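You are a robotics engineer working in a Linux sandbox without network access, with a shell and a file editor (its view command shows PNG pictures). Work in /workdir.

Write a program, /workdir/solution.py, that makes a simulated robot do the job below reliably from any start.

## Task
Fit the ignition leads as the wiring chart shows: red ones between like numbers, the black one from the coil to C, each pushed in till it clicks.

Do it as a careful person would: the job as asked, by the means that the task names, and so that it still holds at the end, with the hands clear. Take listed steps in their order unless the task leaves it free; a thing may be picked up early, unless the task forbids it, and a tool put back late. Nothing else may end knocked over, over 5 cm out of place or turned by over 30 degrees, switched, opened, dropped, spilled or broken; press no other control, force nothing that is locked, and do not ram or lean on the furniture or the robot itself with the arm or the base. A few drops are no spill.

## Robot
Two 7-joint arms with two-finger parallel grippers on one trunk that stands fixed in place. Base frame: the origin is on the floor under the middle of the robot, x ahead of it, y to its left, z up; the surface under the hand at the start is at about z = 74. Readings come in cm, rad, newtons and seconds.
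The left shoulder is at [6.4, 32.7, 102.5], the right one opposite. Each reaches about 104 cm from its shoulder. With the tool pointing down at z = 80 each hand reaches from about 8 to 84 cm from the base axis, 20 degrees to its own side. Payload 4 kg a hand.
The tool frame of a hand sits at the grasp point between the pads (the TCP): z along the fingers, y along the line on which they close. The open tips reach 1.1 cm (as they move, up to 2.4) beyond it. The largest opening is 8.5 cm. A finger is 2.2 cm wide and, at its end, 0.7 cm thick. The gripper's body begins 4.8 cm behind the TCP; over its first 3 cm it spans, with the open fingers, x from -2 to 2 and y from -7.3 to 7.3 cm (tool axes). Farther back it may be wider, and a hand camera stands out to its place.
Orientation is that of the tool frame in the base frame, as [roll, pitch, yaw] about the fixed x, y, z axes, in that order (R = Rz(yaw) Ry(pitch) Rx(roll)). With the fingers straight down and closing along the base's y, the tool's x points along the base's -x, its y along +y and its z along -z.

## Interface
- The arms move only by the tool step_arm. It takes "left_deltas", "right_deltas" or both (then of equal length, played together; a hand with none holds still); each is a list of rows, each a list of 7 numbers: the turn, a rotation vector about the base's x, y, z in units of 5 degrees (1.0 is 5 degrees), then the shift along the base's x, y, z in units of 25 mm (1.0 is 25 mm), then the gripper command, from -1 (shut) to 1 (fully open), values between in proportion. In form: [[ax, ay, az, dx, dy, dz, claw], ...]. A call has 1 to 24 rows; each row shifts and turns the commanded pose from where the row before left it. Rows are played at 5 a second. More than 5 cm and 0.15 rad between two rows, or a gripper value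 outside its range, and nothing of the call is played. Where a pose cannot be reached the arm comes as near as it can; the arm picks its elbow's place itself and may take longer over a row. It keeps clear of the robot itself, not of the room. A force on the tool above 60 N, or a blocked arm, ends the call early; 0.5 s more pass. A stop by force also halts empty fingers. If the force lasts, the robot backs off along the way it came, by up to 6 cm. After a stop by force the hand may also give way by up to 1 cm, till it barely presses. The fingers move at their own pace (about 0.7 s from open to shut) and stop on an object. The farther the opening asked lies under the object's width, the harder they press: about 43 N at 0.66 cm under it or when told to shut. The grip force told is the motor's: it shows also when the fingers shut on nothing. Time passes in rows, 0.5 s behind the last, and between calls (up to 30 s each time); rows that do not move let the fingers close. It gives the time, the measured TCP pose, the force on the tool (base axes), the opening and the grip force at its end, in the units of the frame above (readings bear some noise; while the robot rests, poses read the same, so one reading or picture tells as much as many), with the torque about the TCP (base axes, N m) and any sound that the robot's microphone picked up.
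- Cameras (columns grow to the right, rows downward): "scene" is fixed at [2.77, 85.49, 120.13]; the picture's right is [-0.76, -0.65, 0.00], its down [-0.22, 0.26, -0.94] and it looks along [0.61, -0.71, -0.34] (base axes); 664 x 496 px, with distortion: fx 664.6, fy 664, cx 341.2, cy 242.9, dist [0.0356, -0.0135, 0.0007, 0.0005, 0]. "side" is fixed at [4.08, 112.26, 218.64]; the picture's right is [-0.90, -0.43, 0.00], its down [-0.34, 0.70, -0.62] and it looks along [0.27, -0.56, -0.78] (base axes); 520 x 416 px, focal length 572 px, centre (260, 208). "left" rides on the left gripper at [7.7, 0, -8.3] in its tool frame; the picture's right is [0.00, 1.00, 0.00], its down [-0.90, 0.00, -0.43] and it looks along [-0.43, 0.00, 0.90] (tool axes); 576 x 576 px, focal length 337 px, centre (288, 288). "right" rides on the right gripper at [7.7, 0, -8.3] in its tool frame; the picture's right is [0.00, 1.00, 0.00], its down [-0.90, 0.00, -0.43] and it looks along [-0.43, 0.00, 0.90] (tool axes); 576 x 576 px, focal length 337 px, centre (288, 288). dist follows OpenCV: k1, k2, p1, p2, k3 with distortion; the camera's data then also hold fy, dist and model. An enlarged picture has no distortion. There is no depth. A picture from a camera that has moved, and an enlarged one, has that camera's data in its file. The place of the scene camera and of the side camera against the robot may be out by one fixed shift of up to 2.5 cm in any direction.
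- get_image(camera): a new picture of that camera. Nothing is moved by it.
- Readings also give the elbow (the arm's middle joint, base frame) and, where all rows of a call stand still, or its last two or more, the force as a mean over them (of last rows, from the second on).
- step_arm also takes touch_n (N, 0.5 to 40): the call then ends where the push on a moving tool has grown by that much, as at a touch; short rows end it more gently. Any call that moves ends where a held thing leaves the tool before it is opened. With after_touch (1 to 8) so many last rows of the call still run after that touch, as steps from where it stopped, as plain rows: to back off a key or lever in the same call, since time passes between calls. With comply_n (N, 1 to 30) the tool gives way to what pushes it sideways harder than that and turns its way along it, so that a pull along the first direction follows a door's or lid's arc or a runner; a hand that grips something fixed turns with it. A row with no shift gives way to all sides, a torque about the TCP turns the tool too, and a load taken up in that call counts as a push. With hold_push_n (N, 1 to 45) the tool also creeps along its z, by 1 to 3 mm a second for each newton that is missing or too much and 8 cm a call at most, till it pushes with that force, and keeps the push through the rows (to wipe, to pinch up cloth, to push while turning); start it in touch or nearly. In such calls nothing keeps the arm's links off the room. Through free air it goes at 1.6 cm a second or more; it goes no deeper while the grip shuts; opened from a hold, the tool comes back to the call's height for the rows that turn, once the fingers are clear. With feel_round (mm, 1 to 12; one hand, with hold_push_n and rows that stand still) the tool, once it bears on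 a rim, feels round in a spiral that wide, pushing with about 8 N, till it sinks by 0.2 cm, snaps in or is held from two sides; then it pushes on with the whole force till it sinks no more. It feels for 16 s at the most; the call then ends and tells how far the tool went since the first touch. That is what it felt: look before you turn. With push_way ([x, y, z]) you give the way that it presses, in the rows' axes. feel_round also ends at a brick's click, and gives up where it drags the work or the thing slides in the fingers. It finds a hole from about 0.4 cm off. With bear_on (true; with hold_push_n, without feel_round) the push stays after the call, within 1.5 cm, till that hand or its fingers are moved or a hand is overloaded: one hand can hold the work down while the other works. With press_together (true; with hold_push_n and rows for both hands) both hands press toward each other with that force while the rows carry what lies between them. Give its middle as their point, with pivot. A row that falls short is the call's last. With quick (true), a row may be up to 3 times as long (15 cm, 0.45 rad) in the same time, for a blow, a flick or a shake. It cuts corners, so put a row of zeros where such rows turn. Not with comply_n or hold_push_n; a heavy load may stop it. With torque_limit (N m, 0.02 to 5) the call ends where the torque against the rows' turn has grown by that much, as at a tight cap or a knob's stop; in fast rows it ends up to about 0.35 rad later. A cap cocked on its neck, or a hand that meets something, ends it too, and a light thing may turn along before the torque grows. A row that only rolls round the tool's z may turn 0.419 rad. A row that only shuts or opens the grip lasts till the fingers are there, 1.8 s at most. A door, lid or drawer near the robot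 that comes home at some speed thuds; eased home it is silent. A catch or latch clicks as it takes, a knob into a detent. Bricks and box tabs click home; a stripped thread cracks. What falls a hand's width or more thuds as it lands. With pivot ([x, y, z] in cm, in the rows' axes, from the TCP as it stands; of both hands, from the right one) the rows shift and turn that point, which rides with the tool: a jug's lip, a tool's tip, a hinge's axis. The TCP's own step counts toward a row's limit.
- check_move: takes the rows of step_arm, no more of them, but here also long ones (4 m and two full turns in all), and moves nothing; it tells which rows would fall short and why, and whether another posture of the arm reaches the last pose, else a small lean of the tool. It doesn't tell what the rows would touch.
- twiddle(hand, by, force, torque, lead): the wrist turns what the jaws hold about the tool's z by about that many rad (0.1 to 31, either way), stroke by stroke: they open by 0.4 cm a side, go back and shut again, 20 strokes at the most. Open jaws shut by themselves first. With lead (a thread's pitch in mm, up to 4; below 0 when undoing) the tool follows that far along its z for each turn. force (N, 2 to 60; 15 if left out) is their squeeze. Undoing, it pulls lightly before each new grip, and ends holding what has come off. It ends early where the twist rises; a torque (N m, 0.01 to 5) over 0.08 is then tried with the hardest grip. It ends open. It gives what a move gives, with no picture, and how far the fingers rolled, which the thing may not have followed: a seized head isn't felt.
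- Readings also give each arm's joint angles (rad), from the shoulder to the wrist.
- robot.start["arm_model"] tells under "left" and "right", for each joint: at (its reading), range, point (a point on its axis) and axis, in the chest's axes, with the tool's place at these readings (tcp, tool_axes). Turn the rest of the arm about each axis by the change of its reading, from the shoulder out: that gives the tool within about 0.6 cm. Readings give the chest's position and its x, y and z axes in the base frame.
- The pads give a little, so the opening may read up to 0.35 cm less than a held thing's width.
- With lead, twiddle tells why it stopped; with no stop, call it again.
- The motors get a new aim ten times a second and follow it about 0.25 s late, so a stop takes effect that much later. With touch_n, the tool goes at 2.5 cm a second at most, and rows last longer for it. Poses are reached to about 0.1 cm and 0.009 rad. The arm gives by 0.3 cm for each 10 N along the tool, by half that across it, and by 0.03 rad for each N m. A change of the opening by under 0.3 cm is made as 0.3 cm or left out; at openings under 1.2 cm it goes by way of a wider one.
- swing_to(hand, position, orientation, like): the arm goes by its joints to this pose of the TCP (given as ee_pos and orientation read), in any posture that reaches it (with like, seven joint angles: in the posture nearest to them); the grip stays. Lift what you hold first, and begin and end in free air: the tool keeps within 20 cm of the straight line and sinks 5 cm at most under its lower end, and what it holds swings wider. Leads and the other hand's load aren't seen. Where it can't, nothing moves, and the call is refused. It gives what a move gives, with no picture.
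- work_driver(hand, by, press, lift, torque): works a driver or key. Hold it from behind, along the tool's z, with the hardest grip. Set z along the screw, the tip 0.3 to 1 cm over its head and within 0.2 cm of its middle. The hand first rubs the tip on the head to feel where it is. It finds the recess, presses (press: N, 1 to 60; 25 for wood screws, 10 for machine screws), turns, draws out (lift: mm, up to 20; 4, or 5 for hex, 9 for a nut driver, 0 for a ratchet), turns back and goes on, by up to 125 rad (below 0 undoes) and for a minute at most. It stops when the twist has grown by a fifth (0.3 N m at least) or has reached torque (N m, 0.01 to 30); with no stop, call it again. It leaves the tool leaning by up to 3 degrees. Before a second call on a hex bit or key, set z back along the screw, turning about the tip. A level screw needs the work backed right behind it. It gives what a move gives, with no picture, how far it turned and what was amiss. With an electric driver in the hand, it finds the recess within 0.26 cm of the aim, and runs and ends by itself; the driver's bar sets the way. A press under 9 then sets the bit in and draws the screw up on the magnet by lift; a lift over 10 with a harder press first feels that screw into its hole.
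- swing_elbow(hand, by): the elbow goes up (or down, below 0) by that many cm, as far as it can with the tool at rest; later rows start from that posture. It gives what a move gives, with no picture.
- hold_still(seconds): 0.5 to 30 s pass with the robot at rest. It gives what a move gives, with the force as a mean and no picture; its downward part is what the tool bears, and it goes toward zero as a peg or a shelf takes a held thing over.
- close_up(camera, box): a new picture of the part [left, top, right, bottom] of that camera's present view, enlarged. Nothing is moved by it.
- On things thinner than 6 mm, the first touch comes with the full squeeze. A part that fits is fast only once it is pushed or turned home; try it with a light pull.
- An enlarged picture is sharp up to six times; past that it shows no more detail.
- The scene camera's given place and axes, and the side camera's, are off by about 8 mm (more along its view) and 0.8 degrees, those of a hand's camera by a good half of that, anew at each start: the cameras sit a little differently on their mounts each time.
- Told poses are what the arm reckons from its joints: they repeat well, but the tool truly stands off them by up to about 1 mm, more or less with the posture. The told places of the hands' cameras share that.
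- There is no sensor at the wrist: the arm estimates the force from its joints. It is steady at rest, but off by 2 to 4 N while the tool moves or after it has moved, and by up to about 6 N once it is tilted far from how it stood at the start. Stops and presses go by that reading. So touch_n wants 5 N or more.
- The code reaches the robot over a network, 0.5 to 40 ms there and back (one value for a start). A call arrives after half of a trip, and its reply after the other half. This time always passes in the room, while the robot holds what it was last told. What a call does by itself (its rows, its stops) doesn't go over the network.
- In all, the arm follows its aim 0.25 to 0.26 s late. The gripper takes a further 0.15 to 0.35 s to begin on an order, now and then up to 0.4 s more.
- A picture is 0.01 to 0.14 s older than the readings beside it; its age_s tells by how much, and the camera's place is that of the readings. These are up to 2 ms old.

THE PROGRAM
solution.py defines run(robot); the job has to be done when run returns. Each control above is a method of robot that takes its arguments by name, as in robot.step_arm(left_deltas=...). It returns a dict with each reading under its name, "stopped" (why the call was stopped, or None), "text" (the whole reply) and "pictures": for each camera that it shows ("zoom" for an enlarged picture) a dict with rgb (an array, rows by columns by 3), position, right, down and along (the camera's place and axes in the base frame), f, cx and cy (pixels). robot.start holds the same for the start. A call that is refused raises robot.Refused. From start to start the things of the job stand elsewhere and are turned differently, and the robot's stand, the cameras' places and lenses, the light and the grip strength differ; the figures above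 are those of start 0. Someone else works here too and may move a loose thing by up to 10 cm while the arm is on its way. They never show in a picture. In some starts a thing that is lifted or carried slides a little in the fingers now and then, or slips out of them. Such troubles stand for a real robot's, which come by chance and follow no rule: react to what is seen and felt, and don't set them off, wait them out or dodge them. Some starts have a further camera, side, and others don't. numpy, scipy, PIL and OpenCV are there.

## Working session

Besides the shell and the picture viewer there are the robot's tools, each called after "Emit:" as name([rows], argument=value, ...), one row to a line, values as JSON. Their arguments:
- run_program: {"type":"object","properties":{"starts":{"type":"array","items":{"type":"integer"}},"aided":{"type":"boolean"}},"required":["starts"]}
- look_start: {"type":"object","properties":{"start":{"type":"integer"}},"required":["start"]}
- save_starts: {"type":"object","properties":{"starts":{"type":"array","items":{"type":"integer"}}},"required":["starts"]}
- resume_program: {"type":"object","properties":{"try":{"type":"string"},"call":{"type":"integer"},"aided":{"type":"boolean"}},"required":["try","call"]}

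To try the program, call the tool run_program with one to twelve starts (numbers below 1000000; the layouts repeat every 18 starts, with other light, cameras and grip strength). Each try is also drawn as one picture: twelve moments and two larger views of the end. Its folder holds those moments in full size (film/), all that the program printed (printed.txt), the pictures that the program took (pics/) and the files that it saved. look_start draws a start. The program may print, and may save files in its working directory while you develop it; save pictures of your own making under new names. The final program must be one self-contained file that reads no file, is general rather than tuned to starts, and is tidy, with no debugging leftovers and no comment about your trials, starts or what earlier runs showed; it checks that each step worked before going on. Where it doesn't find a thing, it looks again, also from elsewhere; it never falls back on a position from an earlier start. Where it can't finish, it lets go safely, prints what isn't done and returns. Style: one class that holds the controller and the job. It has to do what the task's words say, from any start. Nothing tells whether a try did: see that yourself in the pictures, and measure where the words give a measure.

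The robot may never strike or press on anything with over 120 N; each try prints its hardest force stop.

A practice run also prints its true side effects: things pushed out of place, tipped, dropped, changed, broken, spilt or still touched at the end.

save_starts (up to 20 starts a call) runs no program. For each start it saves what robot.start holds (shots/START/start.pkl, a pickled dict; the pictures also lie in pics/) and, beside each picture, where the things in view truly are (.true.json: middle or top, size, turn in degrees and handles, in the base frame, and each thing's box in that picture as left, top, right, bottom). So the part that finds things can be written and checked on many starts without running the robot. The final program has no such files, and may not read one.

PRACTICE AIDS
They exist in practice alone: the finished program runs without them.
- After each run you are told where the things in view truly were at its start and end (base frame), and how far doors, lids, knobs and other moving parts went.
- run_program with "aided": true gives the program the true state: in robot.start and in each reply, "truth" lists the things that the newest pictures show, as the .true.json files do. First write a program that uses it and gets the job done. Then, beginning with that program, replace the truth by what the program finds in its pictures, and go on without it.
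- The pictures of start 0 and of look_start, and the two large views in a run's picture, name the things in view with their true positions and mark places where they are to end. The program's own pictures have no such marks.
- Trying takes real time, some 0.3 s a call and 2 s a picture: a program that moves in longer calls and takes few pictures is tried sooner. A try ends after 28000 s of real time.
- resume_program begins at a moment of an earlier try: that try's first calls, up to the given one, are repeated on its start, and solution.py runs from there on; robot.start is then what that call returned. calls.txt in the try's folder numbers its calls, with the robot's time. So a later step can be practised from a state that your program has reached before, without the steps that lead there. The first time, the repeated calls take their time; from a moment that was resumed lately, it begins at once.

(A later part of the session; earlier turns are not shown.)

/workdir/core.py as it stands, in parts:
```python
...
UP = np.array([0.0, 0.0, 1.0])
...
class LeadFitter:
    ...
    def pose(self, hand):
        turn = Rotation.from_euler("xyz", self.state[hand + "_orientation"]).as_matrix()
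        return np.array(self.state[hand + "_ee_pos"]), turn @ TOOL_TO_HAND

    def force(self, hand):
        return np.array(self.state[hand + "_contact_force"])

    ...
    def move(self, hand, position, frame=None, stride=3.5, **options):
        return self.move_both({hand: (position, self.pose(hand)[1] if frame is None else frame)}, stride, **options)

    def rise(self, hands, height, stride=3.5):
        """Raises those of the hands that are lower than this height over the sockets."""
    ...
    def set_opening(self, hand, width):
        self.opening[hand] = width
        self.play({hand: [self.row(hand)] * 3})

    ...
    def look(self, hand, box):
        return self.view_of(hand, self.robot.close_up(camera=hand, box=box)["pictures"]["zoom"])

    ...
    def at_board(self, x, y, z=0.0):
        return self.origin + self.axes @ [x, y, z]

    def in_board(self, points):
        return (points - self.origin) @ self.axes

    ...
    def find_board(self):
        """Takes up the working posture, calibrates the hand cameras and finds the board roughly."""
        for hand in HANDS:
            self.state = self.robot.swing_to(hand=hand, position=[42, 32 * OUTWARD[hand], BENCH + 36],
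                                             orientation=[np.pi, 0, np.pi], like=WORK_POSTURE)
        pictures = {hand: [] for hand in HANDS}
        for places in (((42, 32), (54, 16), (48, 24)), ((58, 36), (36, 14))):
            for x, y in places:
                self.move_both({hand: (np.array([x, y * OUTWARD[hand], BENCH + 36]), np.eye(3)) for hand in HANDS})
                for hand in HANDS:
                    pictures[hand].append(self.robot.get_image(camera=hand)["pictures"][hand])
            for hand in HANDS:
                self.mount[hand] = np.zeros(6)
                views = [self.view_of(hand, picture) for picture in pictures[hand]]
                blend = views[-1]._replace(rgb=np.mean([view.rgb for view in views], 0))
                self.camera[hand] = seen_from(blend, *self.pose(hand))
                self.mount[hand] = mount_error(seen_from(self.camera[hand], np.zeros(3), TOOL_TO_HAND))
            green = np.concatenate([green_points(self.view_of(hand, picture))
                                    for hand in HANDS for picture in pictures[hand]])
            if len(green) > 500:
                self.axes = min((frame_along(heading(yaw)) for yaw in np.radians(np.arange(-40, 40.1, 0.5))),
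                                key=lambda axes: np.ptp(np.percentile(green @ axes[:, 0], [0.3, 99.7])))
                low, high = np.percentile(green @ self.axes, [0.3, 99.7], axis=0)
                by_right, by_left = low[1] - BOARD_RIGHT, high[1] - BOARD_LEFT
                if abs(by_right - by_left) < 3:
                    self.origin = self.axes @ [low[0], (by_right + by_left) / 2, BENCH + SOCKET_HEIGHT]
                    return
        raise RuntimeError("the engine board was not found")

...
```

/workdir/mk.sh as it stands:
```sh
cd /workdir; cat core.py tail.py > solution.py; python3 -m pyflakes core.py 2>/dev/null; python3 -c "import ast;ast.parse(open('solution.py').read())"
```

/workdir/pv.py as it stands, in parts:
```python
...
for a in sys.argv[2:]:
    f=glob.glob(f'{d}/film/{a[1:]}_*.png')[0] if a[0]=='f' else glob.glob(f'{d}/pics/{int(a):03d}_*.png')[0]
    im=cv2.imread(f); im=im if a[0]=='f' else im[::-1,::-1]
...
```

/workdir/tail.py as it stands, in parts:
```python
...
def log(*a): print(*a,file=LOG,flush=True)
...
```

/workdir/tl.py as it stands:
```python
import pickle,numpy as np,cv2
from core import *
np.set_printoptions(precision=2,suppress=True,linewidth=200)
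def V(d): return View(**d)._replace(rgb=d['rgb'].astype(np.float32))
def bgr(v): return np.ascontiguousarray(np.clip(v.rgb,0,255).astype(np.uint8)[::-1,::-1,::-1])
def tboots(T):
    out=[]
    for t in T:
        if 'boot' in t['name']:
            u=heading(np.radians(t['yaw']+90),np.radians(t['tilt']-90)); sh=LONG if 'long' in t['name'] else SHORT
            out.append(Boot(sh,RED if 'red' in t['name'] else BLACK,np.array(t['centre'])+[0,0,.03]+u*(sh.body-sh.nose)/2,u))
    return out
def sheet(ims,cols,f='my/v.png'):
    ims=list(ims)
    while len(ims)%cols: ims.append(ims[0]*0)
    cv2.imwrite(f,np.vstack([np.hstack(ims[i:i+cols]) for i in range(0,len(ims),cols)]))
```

View /workdir/my/v1.png

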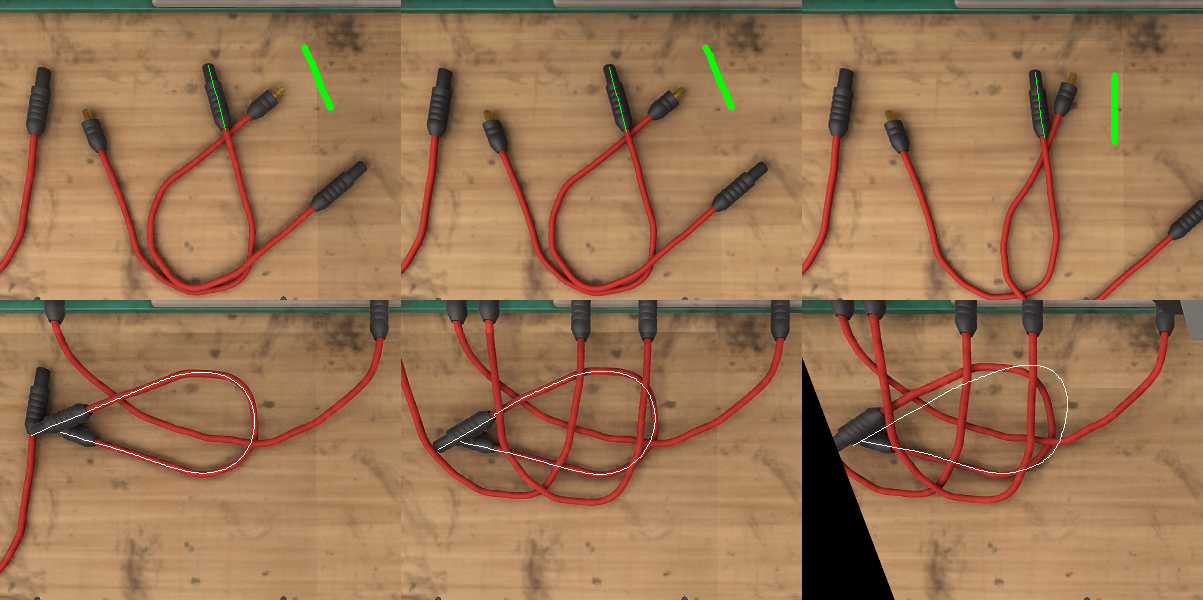

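View /workdir/my/v.png

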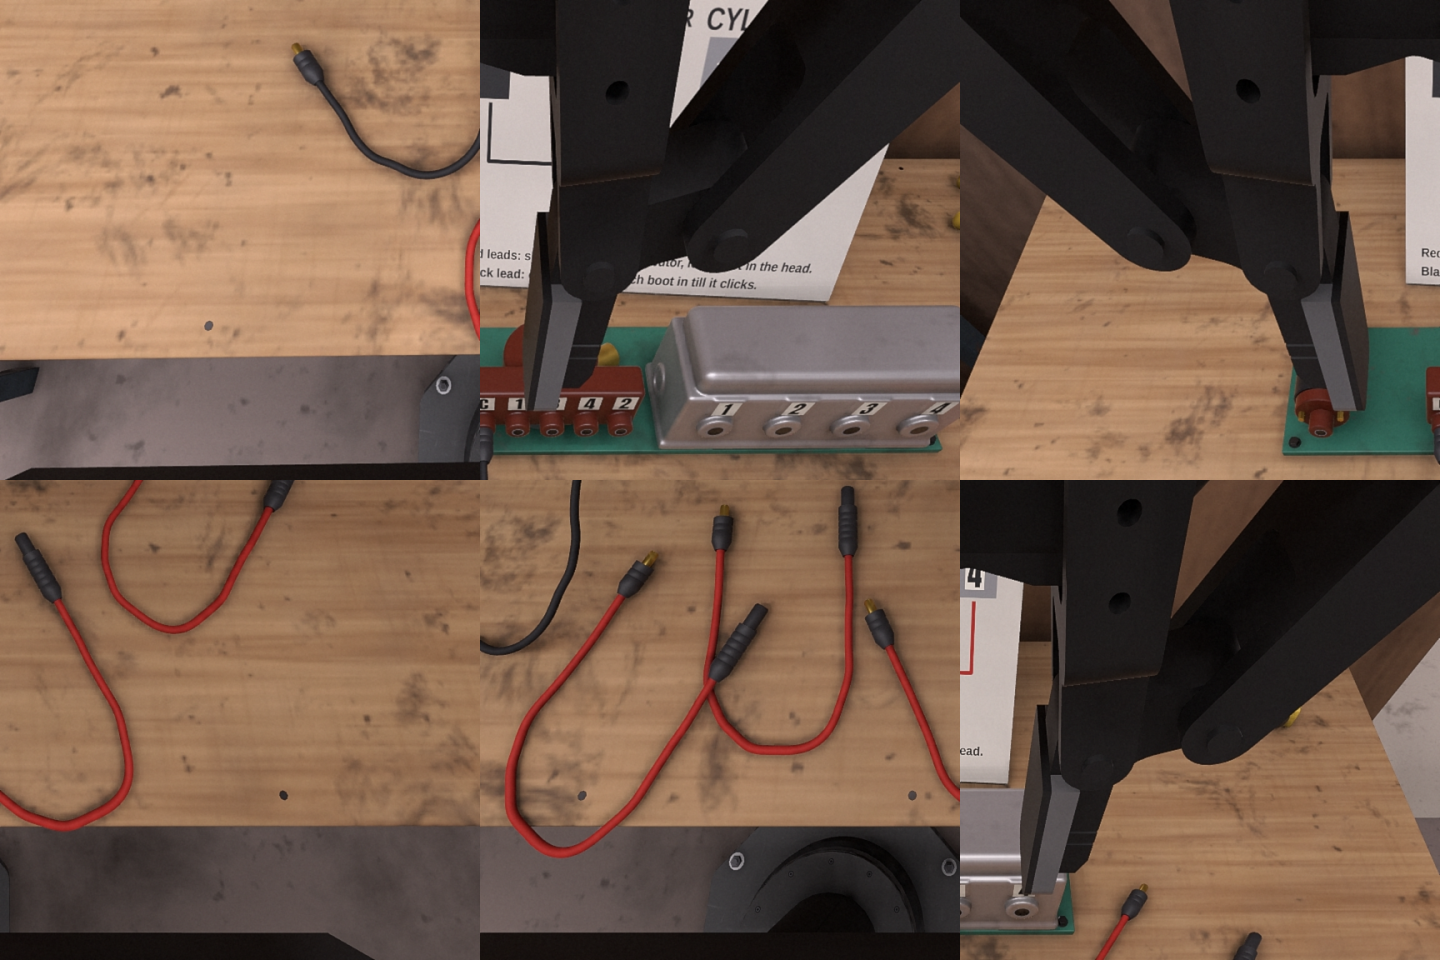

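```bash
cd /workdir && cat > pc.py <<'E'
# pictures by call number: python3 pc.py RUN_startK call... (fNN = film)
import sys,cv2,glob,os
from tl import sheet
d='runs/'+sys.argv[1]; ims=[]
calls=[int(l.split()[0]) for l in open(d+'/calls.txt') if 'close_up' in l or 'get_image' in l]
files=sorted((f for f in glob.glob(d+'/pics/*.png') if not os.path.basename(f).startswith('000')),key=lambda f:int(os.path.basename(f).split('_')[0]))
calls=calls[-len(files):]
for a in sys.argv[2:]:
    if a[0]=='f': im=cv2.imread(glob.glob(f'{d}/film/{a[1:]}_*.png')[0]); c=a
    else:
        i=min(range(len(calls)),key=lambda i:abs(calls[i]-int(a))); c=calls[i]; im=cv2.imread(files[i])[::-1,::-1]
    im=cv2.resize(im,(int(420*im.shape[1]/im.shape[0]),420),interpolation=cv2.INTER_AREA); cv2.putText(im,str(c),(5,25),0,.8,(0,255,0),2); ims.append(im)
sheet(ims,len(ims) if len(ims)<4 else (len(ims)+1)//2)
E
python3 pc.py 021_start103 226 229 232 234; cp my/v.png my/v1.png; python3 pc.py 021_start104 225 228 231 233; python3 -c "
import cv2,numpy as np
cv2.imwrite('my/v.png',np.hstack([cv2.imread('my/v1.png'),cv2.imread('my/v.png')]))"
```

```text
(no output)
```

View /workdir/my/v.png

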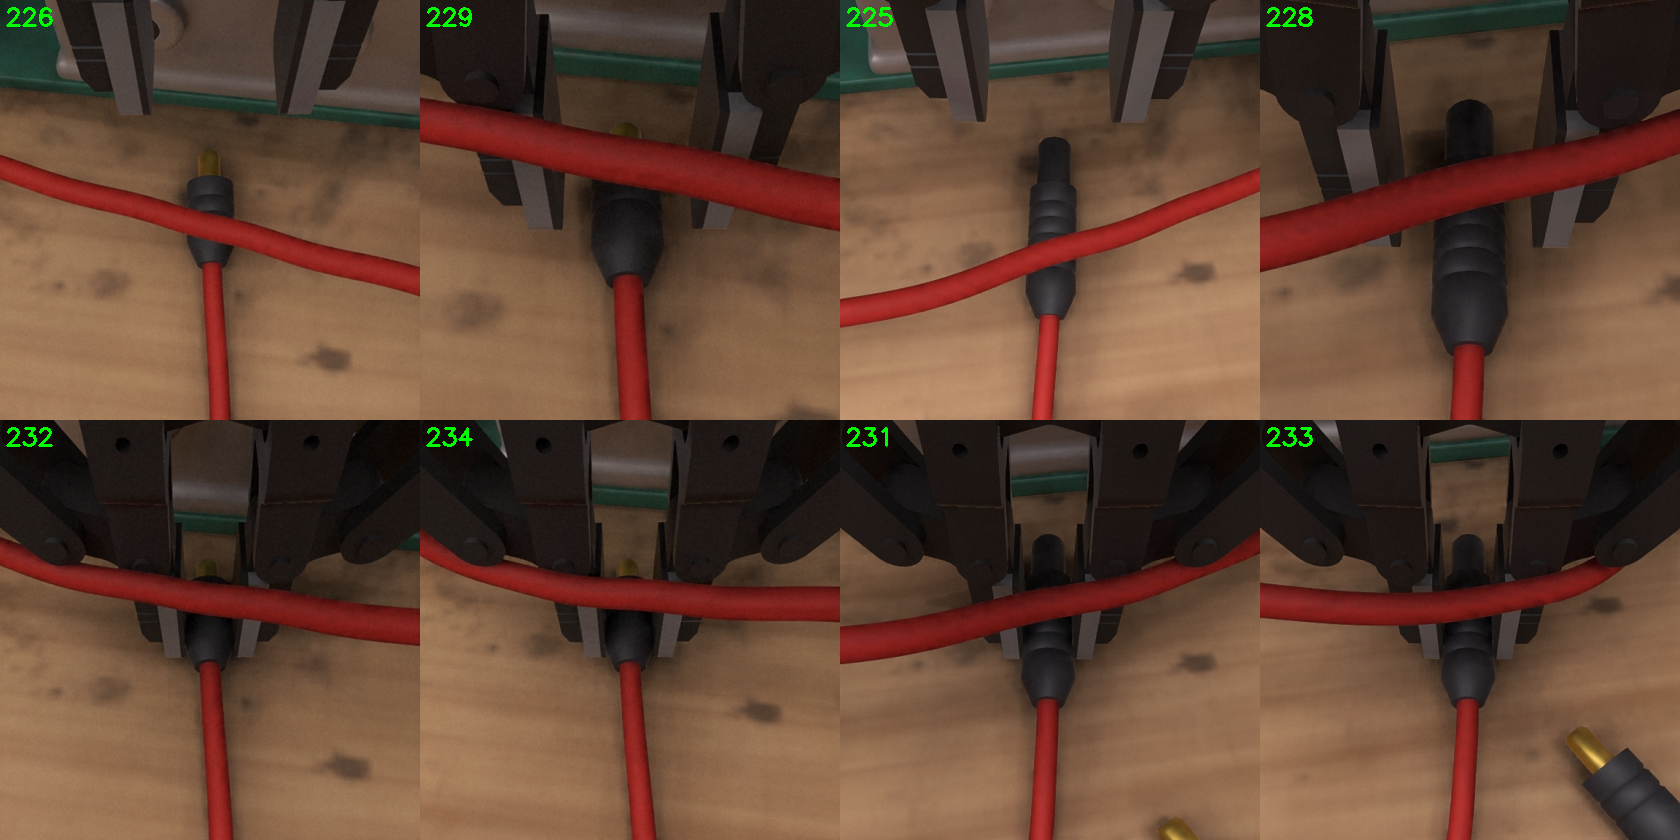

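```bash
cd /workdir && awk '{printf "%s", ($4=="step_arm"?".":"["$1"]")}' runs/020_start104/calls.txt | sed -E 's/(\[[0-9]+\]){7}\[([0-9]+)\]/\nSURVEY\2/g'; python3 pc.py 020_start104 879 881 883 885
```

```text
[1][2].[4][5].[7][8].[10][11].[13][14].[16][17].
SURVEY26.[28].[30]..[33]..[36]...[40].................
SURVEY65.[67].[69]..[72]..[75]...[79]..................
SURVEY105..[108].[110]...[114].....[120]....
SURVEY132..[135].[137]...[141].....[147]...[151].[153]..[156]..[159]....[164]...................[184]...........................
SURVEY219..[222].[224]...[228].....[234]...[238].[240]..[243]..[246].[248].[250]................
SURVEY274.
SURVEY283.
SURVEY292.[294].[296]...[300]..[303].[305]...[309]........
SURVEY325.[327].[329]..[332]..[335]...[339]....................
SURVEY367..[370].[372]...[376].....[382].[384].[386]..........
SURVEY404.............
SURVEY425..[428].[430]...[434].....[440].[442].[444].......
SURVEY459.
SURVEY468.[470].[472]...[476].....[482].[484].[486]..........
SURVEY504.............
SURVEY525.[527].[529]...[533].....[539].[541]...[545].[547]..[550]..[553]....[558]..........................[585].....................
SURVEY614..[617].[619]...[623].....[629].[631]...[635].[637]..[640]..[643].....[649]....................[670]..........................
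SURVEY704.[706].[708]..[711]..[714].........
SURVEY731.[733].[735]..[738]..[741]...[745].[747]..[750]..[753]....[758].................[776]...................
SURVEY803.[805].[807].[809].[811]..........................[838]..[841]...[845].[847].[849].[851]..
SURVEY861.[863].[865].[867].[869]..[872]..[875]...[879].[881].[883].[885].
```

View /workdir/my/v.png

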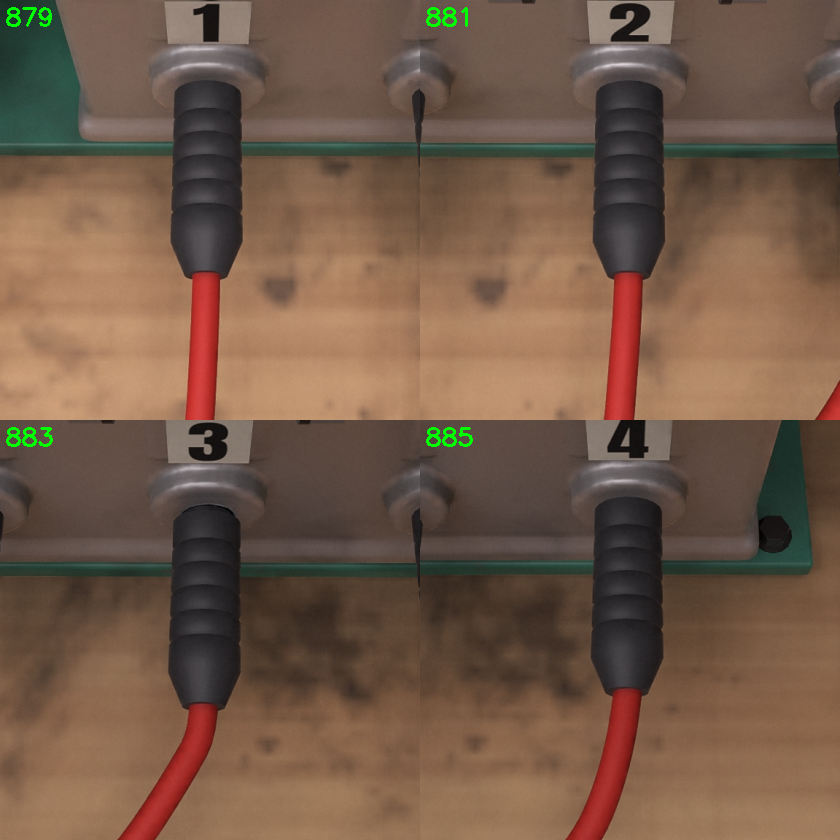

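```bash
cd /workdir && ls runs/021_start104/film runs/021_start103/film | tr '\n' ' '; cat sv.py; cat off.py; cat res.py; cat hack2.py; python3 sv.py 021_start104 204 259 281 302
```

```text
runs/021_start103/film: 00_0s.png 01_44s.png 02_66s.png 03_92s.png 04_119s.png 05_149s.png 06_200s.png 07_250s.png 08_312s.png 09_389s.png 10_480s.png 11_589s.png  runs/021_start104/film: 00_0s.png 01_54s.png 02_88s.png 03_126s.png 04_177s.png 05_249s.png 06_346s.png 07_484s.png 08_669s.png 09_786s.png 10_922s.png 11_1046s.png import sys,glob,cv2,numpy as np
from tl import sheet
ims=[]
for a in sys.argv[1:]:
    if 'start' in a: fs=sorted(glob.glob('runs/'+a+'/s*.jpg')); continue
    f=min(fs,key=lambda f:abs(int(f[-8:-4])-int(a))); ims.append(cv2.resize(cv2.imread(f),None,fx=.62,fy=.62,interpolation=cv2.INTER_AREA))
sheet(ims,2)
import sys,glob
from tl import *
class R: start={}
def load(run,n):
    fs=glob.glob(f'runs/{run}/s*.pkl'); f=min(fs,key=lambda f:abs(int(f[-8:-4])-n)); d=pickle.load(open(f,'rb'))
    L=LeadFitter(R); L.origin,L.axes=d['origin'],d['axes']; D,H=DISTRIBUTOR,HEAD
    L.wiring=[(D[1],H[0]),(D[2],H[2]),(D[3],H[3]),(D[4],H[1]),(COIL,D[0])]
    L.seated={s for p in L.wiring for s in p if s.y in d['seated']}
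    vs=[V(v) for v in d['views']]
    L.pose=lambda h:(vs[HANDS.index(h)].eye+[7.7,0,-8.3],L.axes)
    return L,vs,d
def bs(b): return f"{'L' if b.shape==LONG else 'S' if b.colour==RED else 'K'}{b.at} y{np.degrees(yaw_of(b.way)):.0f}"
if __name__=='__main__':
    import core
    L,vs,d=load(sys.argv[1],int(sys.argv[2]))
    o=core.spot_boots
    def sp(*a):
        r=o(*a); print([(round(float(s),2),bs(b)) for s,b in r]); return r
    core.spot_boots=sp
    B=L.loose_boots(vs); print('true',[bs(b) for b in tboots(d['truth']) if b.at[2]<78])
    print([[bs(b) for b in l.boots] for c in (BLACK,RED) for l in L.pair_up(vs,B,c)])
    sheet([cv2.resize(bgr(v),(700,700),interpolation=cv2.INTER_AREA) for v in vs],2)
# python3 res.py RUN_startK call  -> appends resume state to solution.py (seated = that of the next survey)
import sys,re,glob,pickle
run,n=sys.argv[1],int(sys.argv[2])
f=[f for f in sorted(glob.glob(f'runs/{run}/s*.pkl')) if int(f[-8:-4])>=n][0]; d=pickle.load(open(f,'rb'))
l=open(f'runs/{run}/log.txt').readline(); m=[eval(x) for x in re.findall(r'array\((\[.*?\])\)',l)]
open('solution.py','a').write('\nRES='+repr(dict(n=n,origin=d['origin'].tolist(),axes=d['axes'].tolist(),seated=d['seated'],mount=m))+'\n')
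class Dev(Dev):
    drops=0; rng=None
    def drop(s,h,why):
        s.drops+=1; log('  ',s.at(),'! DROP',why,h,s.in_board(s.pose(h)[0])); s.set_opening(h,3); s.set_opening(h,0)
    def luck(s,p):
        if s.rng is None: s.rng=np.random.default_rng(int(abs(s.robot.start['left_ee_pos'][0])*100))
        return s.drops<5 and len(s.seated)>=2 and s.rng.random()<p
    def carry(s,goals,height=CARRY_HEIGHT):
        if height and s.luck(.15):
            f=s.rng.uniform(.4,1); super().carry({h:(s.pose(h)[0]*(1-f)+f*p,F) for h,(p,F) in goals.items()}); s.drop(s.rng.choice(list(goals)).item(),'carry')
        else: super().carry(goals,height)
    def line_up(s,h,k):
        if s.luck(.15): return s.drop(h,'above')
        r=super().line_up(h,k)
        if s.luck(.12): return s.drop(h,'lined')
        return r
```

View /workdir/my/v.png

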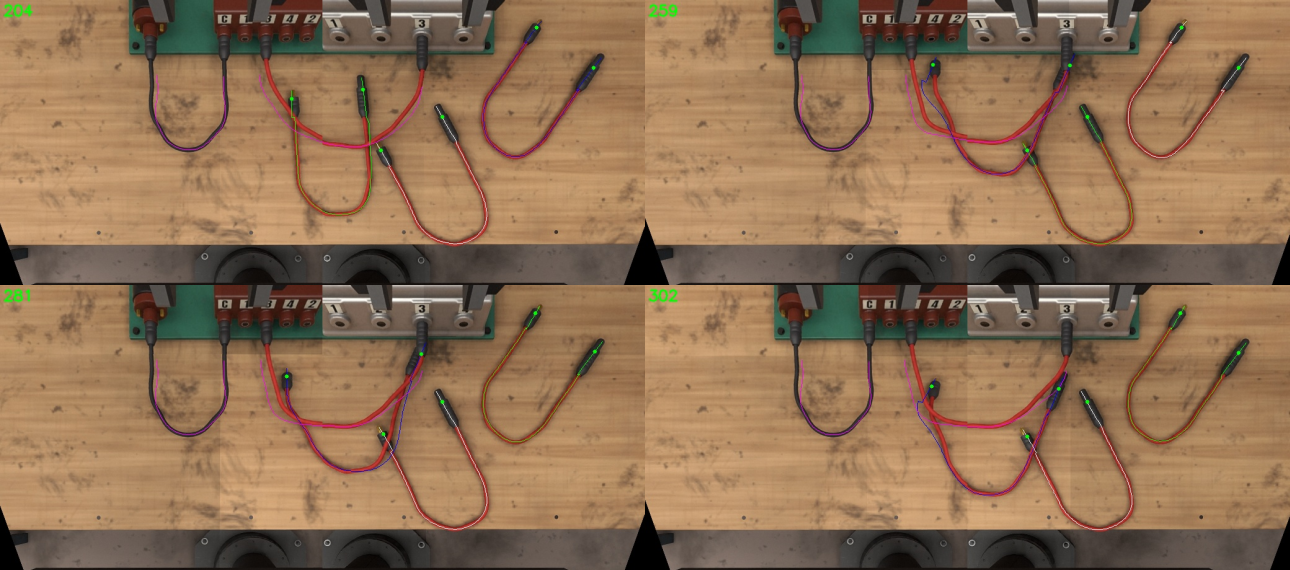

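```bash
cd /workdir && sed -n 236,252p runs/021_start104/calls.txt | tr '\n' ';'; cat > solution.py <<'E'
def run(robot):
    s=robot.start
    print({k:s[k] for k in s if 'pos' in k or 'force' in k or 'width' in k})
    for c in ('left','right','scene'): robot.get_image(camera=c)
E
```

```text
236 236.8 s step_arm;237 238.2 s step_arm;238 239.3 s step_arm;239 240.5 s step_arm;240 241.6 s step_arm;241 242.3 s step_arm;242 243.2 s step_arm;243 244.3 s step_arm;244 248.7 s step_arm;245 250.2 s step_arm;246 251.3 s step_arm;247 252.8 s step_arm;248 254.7 s step_arm;249 259.2 s step_arm;250 259.9 s step_arm;251 261.6 s step_arm;252 261.6 s close_up;
```

Emit:
resume_program(try="021_start104", call=247)

```text
start 104: the program ran to its end; ended at 253 s after 3 calls; force stops 1, the hardest at 77 N; side effects: ig lead a is still touched; ig lead is still touched; picture: runs/022_start104/film.png
truly, at the start (base frame, cm): coil lead middle [38.5, 33.0, 74.4]; short black lead boot middle [48.3, 37.4, 74.8], turned -97.0 degrees; short black lead boot middle [47.0, 26.3, 74.8], turned -97.0 degrees; plug lead middle [29.8, 7.4, 74.5]; short red lead boot middle [42.9, 6.8, 74.8], turned -116.0 degrees; long red lead boot middle [37.1, -2.8, 74.8], turned -115.0 degrees; plug lead middle [35.9, -6.1, 74.4]; short red lead boot middle [47.1, 0.3, 74.8], turned -85.0 degrees; long red lead boot middle [47.7, -10.9, 74.8], turned -85.0 degrees; plug lead middle [30.7, -24.3, 74.4]; short red lead boot middle [38.6, -14.1, 74.8], turned -62.0 degrees; long red lead boot middle [43.4, -24.3, 74.8], turned -62.0 degrees; plug lead middle [45.4, -36.2, 74.4]; short red lead boot middle [58.1, -38.2, 74.8], turned -124.0 degrees; long red lead boot middle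 [51.6, -47.3, 74.8], turned -124.0 degrees
truly, at the end (base frame, cm): coil lead middle [44.4, 17.1, 78.1]; short black lead boot middle [53.6, 22.5, 79.0], turned -90.0 degrees; short black lead boot middle [53.6, 11.8, 79.0], turned -90.0 degrees; plug lead middle [43.8, -6.0, 79.4]; short red lead boot middle [53.6, 5.8, 79.0], turned -88.0 degrees; long red lead boot middle [53.1, -20.4, 79.0], turned -91.0 degrees; plug lead middle [39.8, -8.7, 77.8]; short red lead boot middle [42.8, 7.1, 82.8], turned -42.0 degrees; long red lead boot middle [51.5, -19.9, 75.0], turned -95.0 degrees; plug lead middle [30.7, -24.6, 74.4]; short red lead boot middle [38.6, -14.7, 74.8], turned -64.0 degrees; long red lead boot middle [43.4, -24.3, 74.8], turned -62.0 degrees; plug lead middle [45.4, -36.2, 74.4]; short red lead boot middle [58.1, -38.2, 74.8], turned -124.0 degrees; long red lead boot middle [51.6, -47.3, 74.8], turned -124.0 degrees; wiring chart middle [84.4, -5.9, 87.3], turned -94.0 degrees
{'left_ee_pos': [41.82, 6.77, 84.46], 'left_contact_force': [-0.4, -0.5, 0.1], 'left_width': 2.76, 'left_grasp_force': 0.8, 'right_ee_pos': [44.87, -18.82, 89.64], 'right_contact_force': [-0.1, -1.3, -0.3], 'right_width': 2.72, 'right_grasp_force': 0.0, 'chest position': [-0.0, 0.0, 102.47]}
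```

```bash
cd /workdir && ls runs/022_start104/pics; python3 -c "
import cv2,glob,numpy as np
fs=sorted(glob.glob('runs/022_start104/pics/*.png'))[-3:]
ims=[cv2.imread(f) for f in fs]
ims=[cv2.resize(i if 'scene' in f else i[::-1,::-1],(int(500*i.shape[1]/i.shape[0]),500)) for i,f in zip(ims,fs)]
cv2.imwrite('my/v.png',np.hstack(ims))"
```

```text
279_left.json
279_left.png
280_right.json
280_right.png
281_scene.json
281_scene.png
```

View /workdir/my/v.png

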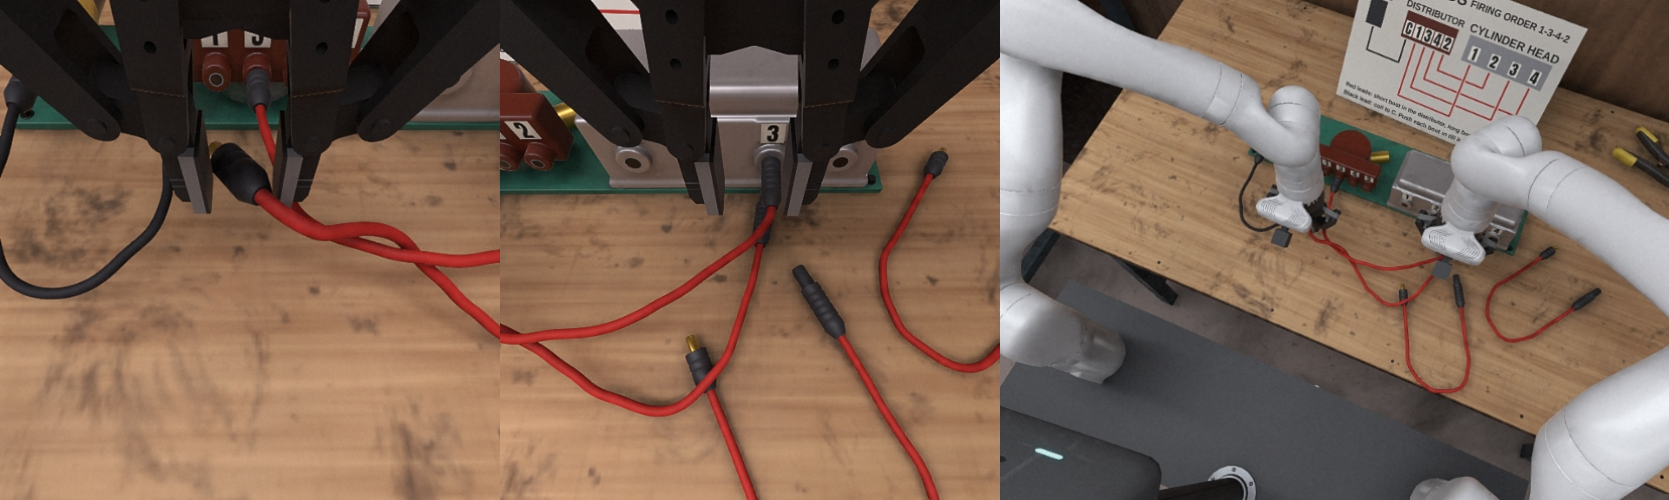

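```bash
cd /workdir && cat ed.py; cat > hack3.py <<'E'
class Dev(Dev):
    def run(s):
        h=HAND
        def sh(t): log(t,s.in_board(s.pose(h)[0]),s.force(h),s.state[h+'_wrist_torque']); s.robot.get_image(camera=h)
        sh('start')
        s.set_opening(h,2.7); p,F=s.pose(h); s.move(h,p+3*UP,stride=1); s.rise([h],5.5,1); sh('5.5')
        x,y,_=s.in_board(p)
        r=s.move(h,s.at_board(x,y,17),stride=.5,touch_n=10); sh('rise %s'%r)
        s.move(h,s.at_board(x,y,6),stride=1); s.set_opening(h,8.5); sh('open')
        r=s.move(h,s.at_board(x,y,17),stride=.5,touch_n=10); sh('rise %s'%r)
        s.move(h,s.at_board(x,y,6),stride=1); s.move(h,s.at_board(-1,y,6),stride=1,touch_n=10); sh('fwd')
        r=s.move(h,s.at_board(-1,y,17),stride=.5,touch_n=10); sh('rise %s'%r)
E
sh mk.sh; python3 res.py 021_start103 236; echo "HAND='left'" >> solution.py; cat hack3.py >> solution.py
```

```text
import re
class Ed:
    def __init__(s,f='core.py'): s.f=f; s.t=open(f).read()
    def rep(s,a,b):
        assert s.t.count(a)==1,(s.t.count(a),a); s.t=s.t.replace(a,b); return s
    def span(s,name):
        m=list(re.finditer(r'^( *)def '+name+r'\(',s.t,re.M)); assert m,name; m=m[0]; ind=len(m.group(1))
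        e=re.compile(r'\n\n+(?= {0,%d}\S)'%ind).search(s.t,m.end()); return m.start(),(e.start()+1 if e else len(s.t))
    def fn(s,name,new):
        a,b=s.span(name); s.t=s.t[:a]+new.strip('\n')+'\n'+s.t[b:]; return s
    def save(s): open(s.f,'w').write(s.t)
if __name__=='__main__':
    import sys
    e=Ed()
    for n in sys.argv[1:]: a,b=e.span(n); print(e.t[a:b])
```

Emit:
resume_program(try="021_start103", call=236)

```text
start 103: the program ran to its end; ended at 275 s after 20 calls; force stops 0; side effects: ig lead b is still touched; ig lead is still touched; picture: runs/023_start103/film.png
truly, at the start (base frame, cm): coil lead middle [26.8, 43.5, 74.4]; short black lead boot middle [37.6, 44.8, 74.8], turned -114.0 degrees; short black lead boot middle [33.0, 34.6, 74.8], turned -114.0 degrees; plug lead middle [27.6, 17.4, 74.4]; short red lead boot middle [40.5, 17.1, 74.8], turned -116.0 degrees; long red lead boot middle [35.2, 7.2, 74.8], turned -116.0 degrees; plug lead middle [33.0, -5.4, 74.4]; short red lead boot middle [45.1, -1.6, 74.8], turned -98.0 degrees; long red lead boot middle [43.5, -12.7, 74.8], turned -97.0 degrees; plug lead middle [26.2, -5.8, 74.6]; short red lead boot middle [38.9, -6.3, 74.8], turned -117.0 degrees; long red lead boot middle [33.7, -16.2, 74.8], turned -117.0 degrees; plug lead middle [26.6, -21.7, 74.4]; short red lead boot middle [39.5, -21.5, 74.8], turned -113.0 degrees; long red lead boot middle [34.6, -31.6, 74.8], turned -113.0 degrees
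truly, at the end (base frame, cm): coil lead middle [39.4, 27.1, 78.2]; short black lead boot middle [48.6, 32.5, 79.0], turned -90.0 degrees; short black lead boot middle [48.6, 21.8, 79.0], turned -90.0 degrees; plug lead middle [22.9, 7.4, 74.4]; short red lead boot middle [33.9, 13.9, 74.8], turned -79.0 degrees; long red lead boot middle [33.0, 8.8, 74.8], turned -52.0 degrees; plug lead middle [32.2, -9.7, 77.0]; short red lead boot middle [42.4, -0.9, 74.8], turned -76.0 degrees; long red lead boot middle [44.1, -16.6, 81.9], turned -97.0 degrees; plug lead middle [40.9, -3.6, 80.6]; short red lead boot middle [48.6, 12.7, 79.0], turned -87.0 degrees; long red lead boot middle [48.2, -16.5, 79.1], turned -89.0 degrees; plug lead middle [26.6, -21.7, 74.4]; short red lead boot middle [39.5, -21.5, 74.8], turned -113.0 degrees; long red lead boot middle [34.6, -31.6, 74.8], turned -113.0 degrees; wiring chart middle [80.4, 4.3, 87.3], turned -90.0 degrees
```

```bash
cd /workdir && cat runs/023*/log.txt | cut -c1-200; cat > la.py <<'E'
# last N pictures of a try
import sys,cv2,glob,os
from tl import sheet
fs=sorted(glob.glob('runs/'+sys.argv[1]+'*/pics/*.png'),key=lambda f:int(os.path.basename(f).split('_')[0]))[-int(sys.argv[2]):]
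sheet([cv2.resize(cv2.imread(f)[::-1,::-1],(380,380),interpolation=cv2.INTER_AREA) for f in fs],4)
E
python3 la.py 023 7
```

```text
start [ -8.38 -23.04  -1.71] [ 4.9 -1.7  0.3] [0.0, 0.19, -0.11]
5.5 [ -8.32 -23.     5.54] [  9.8   1.6 -11.4] [-0.23, 0.23, -0.37]
      ! 245 255.2 ['stopped in row 10 (left hand): the force on the tool changed by as much as was asked; the '] [('left', [41.44, -1.12, 87.45], [5.1, -2.0, -9.1], 2.68)]
rise False [ -8.03 -22.79   8.45] [ 5.1 -2.  -9.1] [-0.26, -0.09, -0.08]
open [ -8.51 -23.44   6.46] [ 1.  -0.7  0. ] [-0.14, 0.13, -0.1]
rise True [ -8.25 -23.17  17.07] [-0.2 -1.9 -1.1] [0.14, 0.19, -0.15]
fwd [ -1.05 -23.24   5.96] [-1.9 -1.4  0.1] [-0.2, 0.03, -0.07]
rise True [ -0.98 -23.23  17.11] [-1.5 -1.3 -2.2] [-0.11, -0.04, -0.25]
[256 t275] END seated 4 proven 0
```

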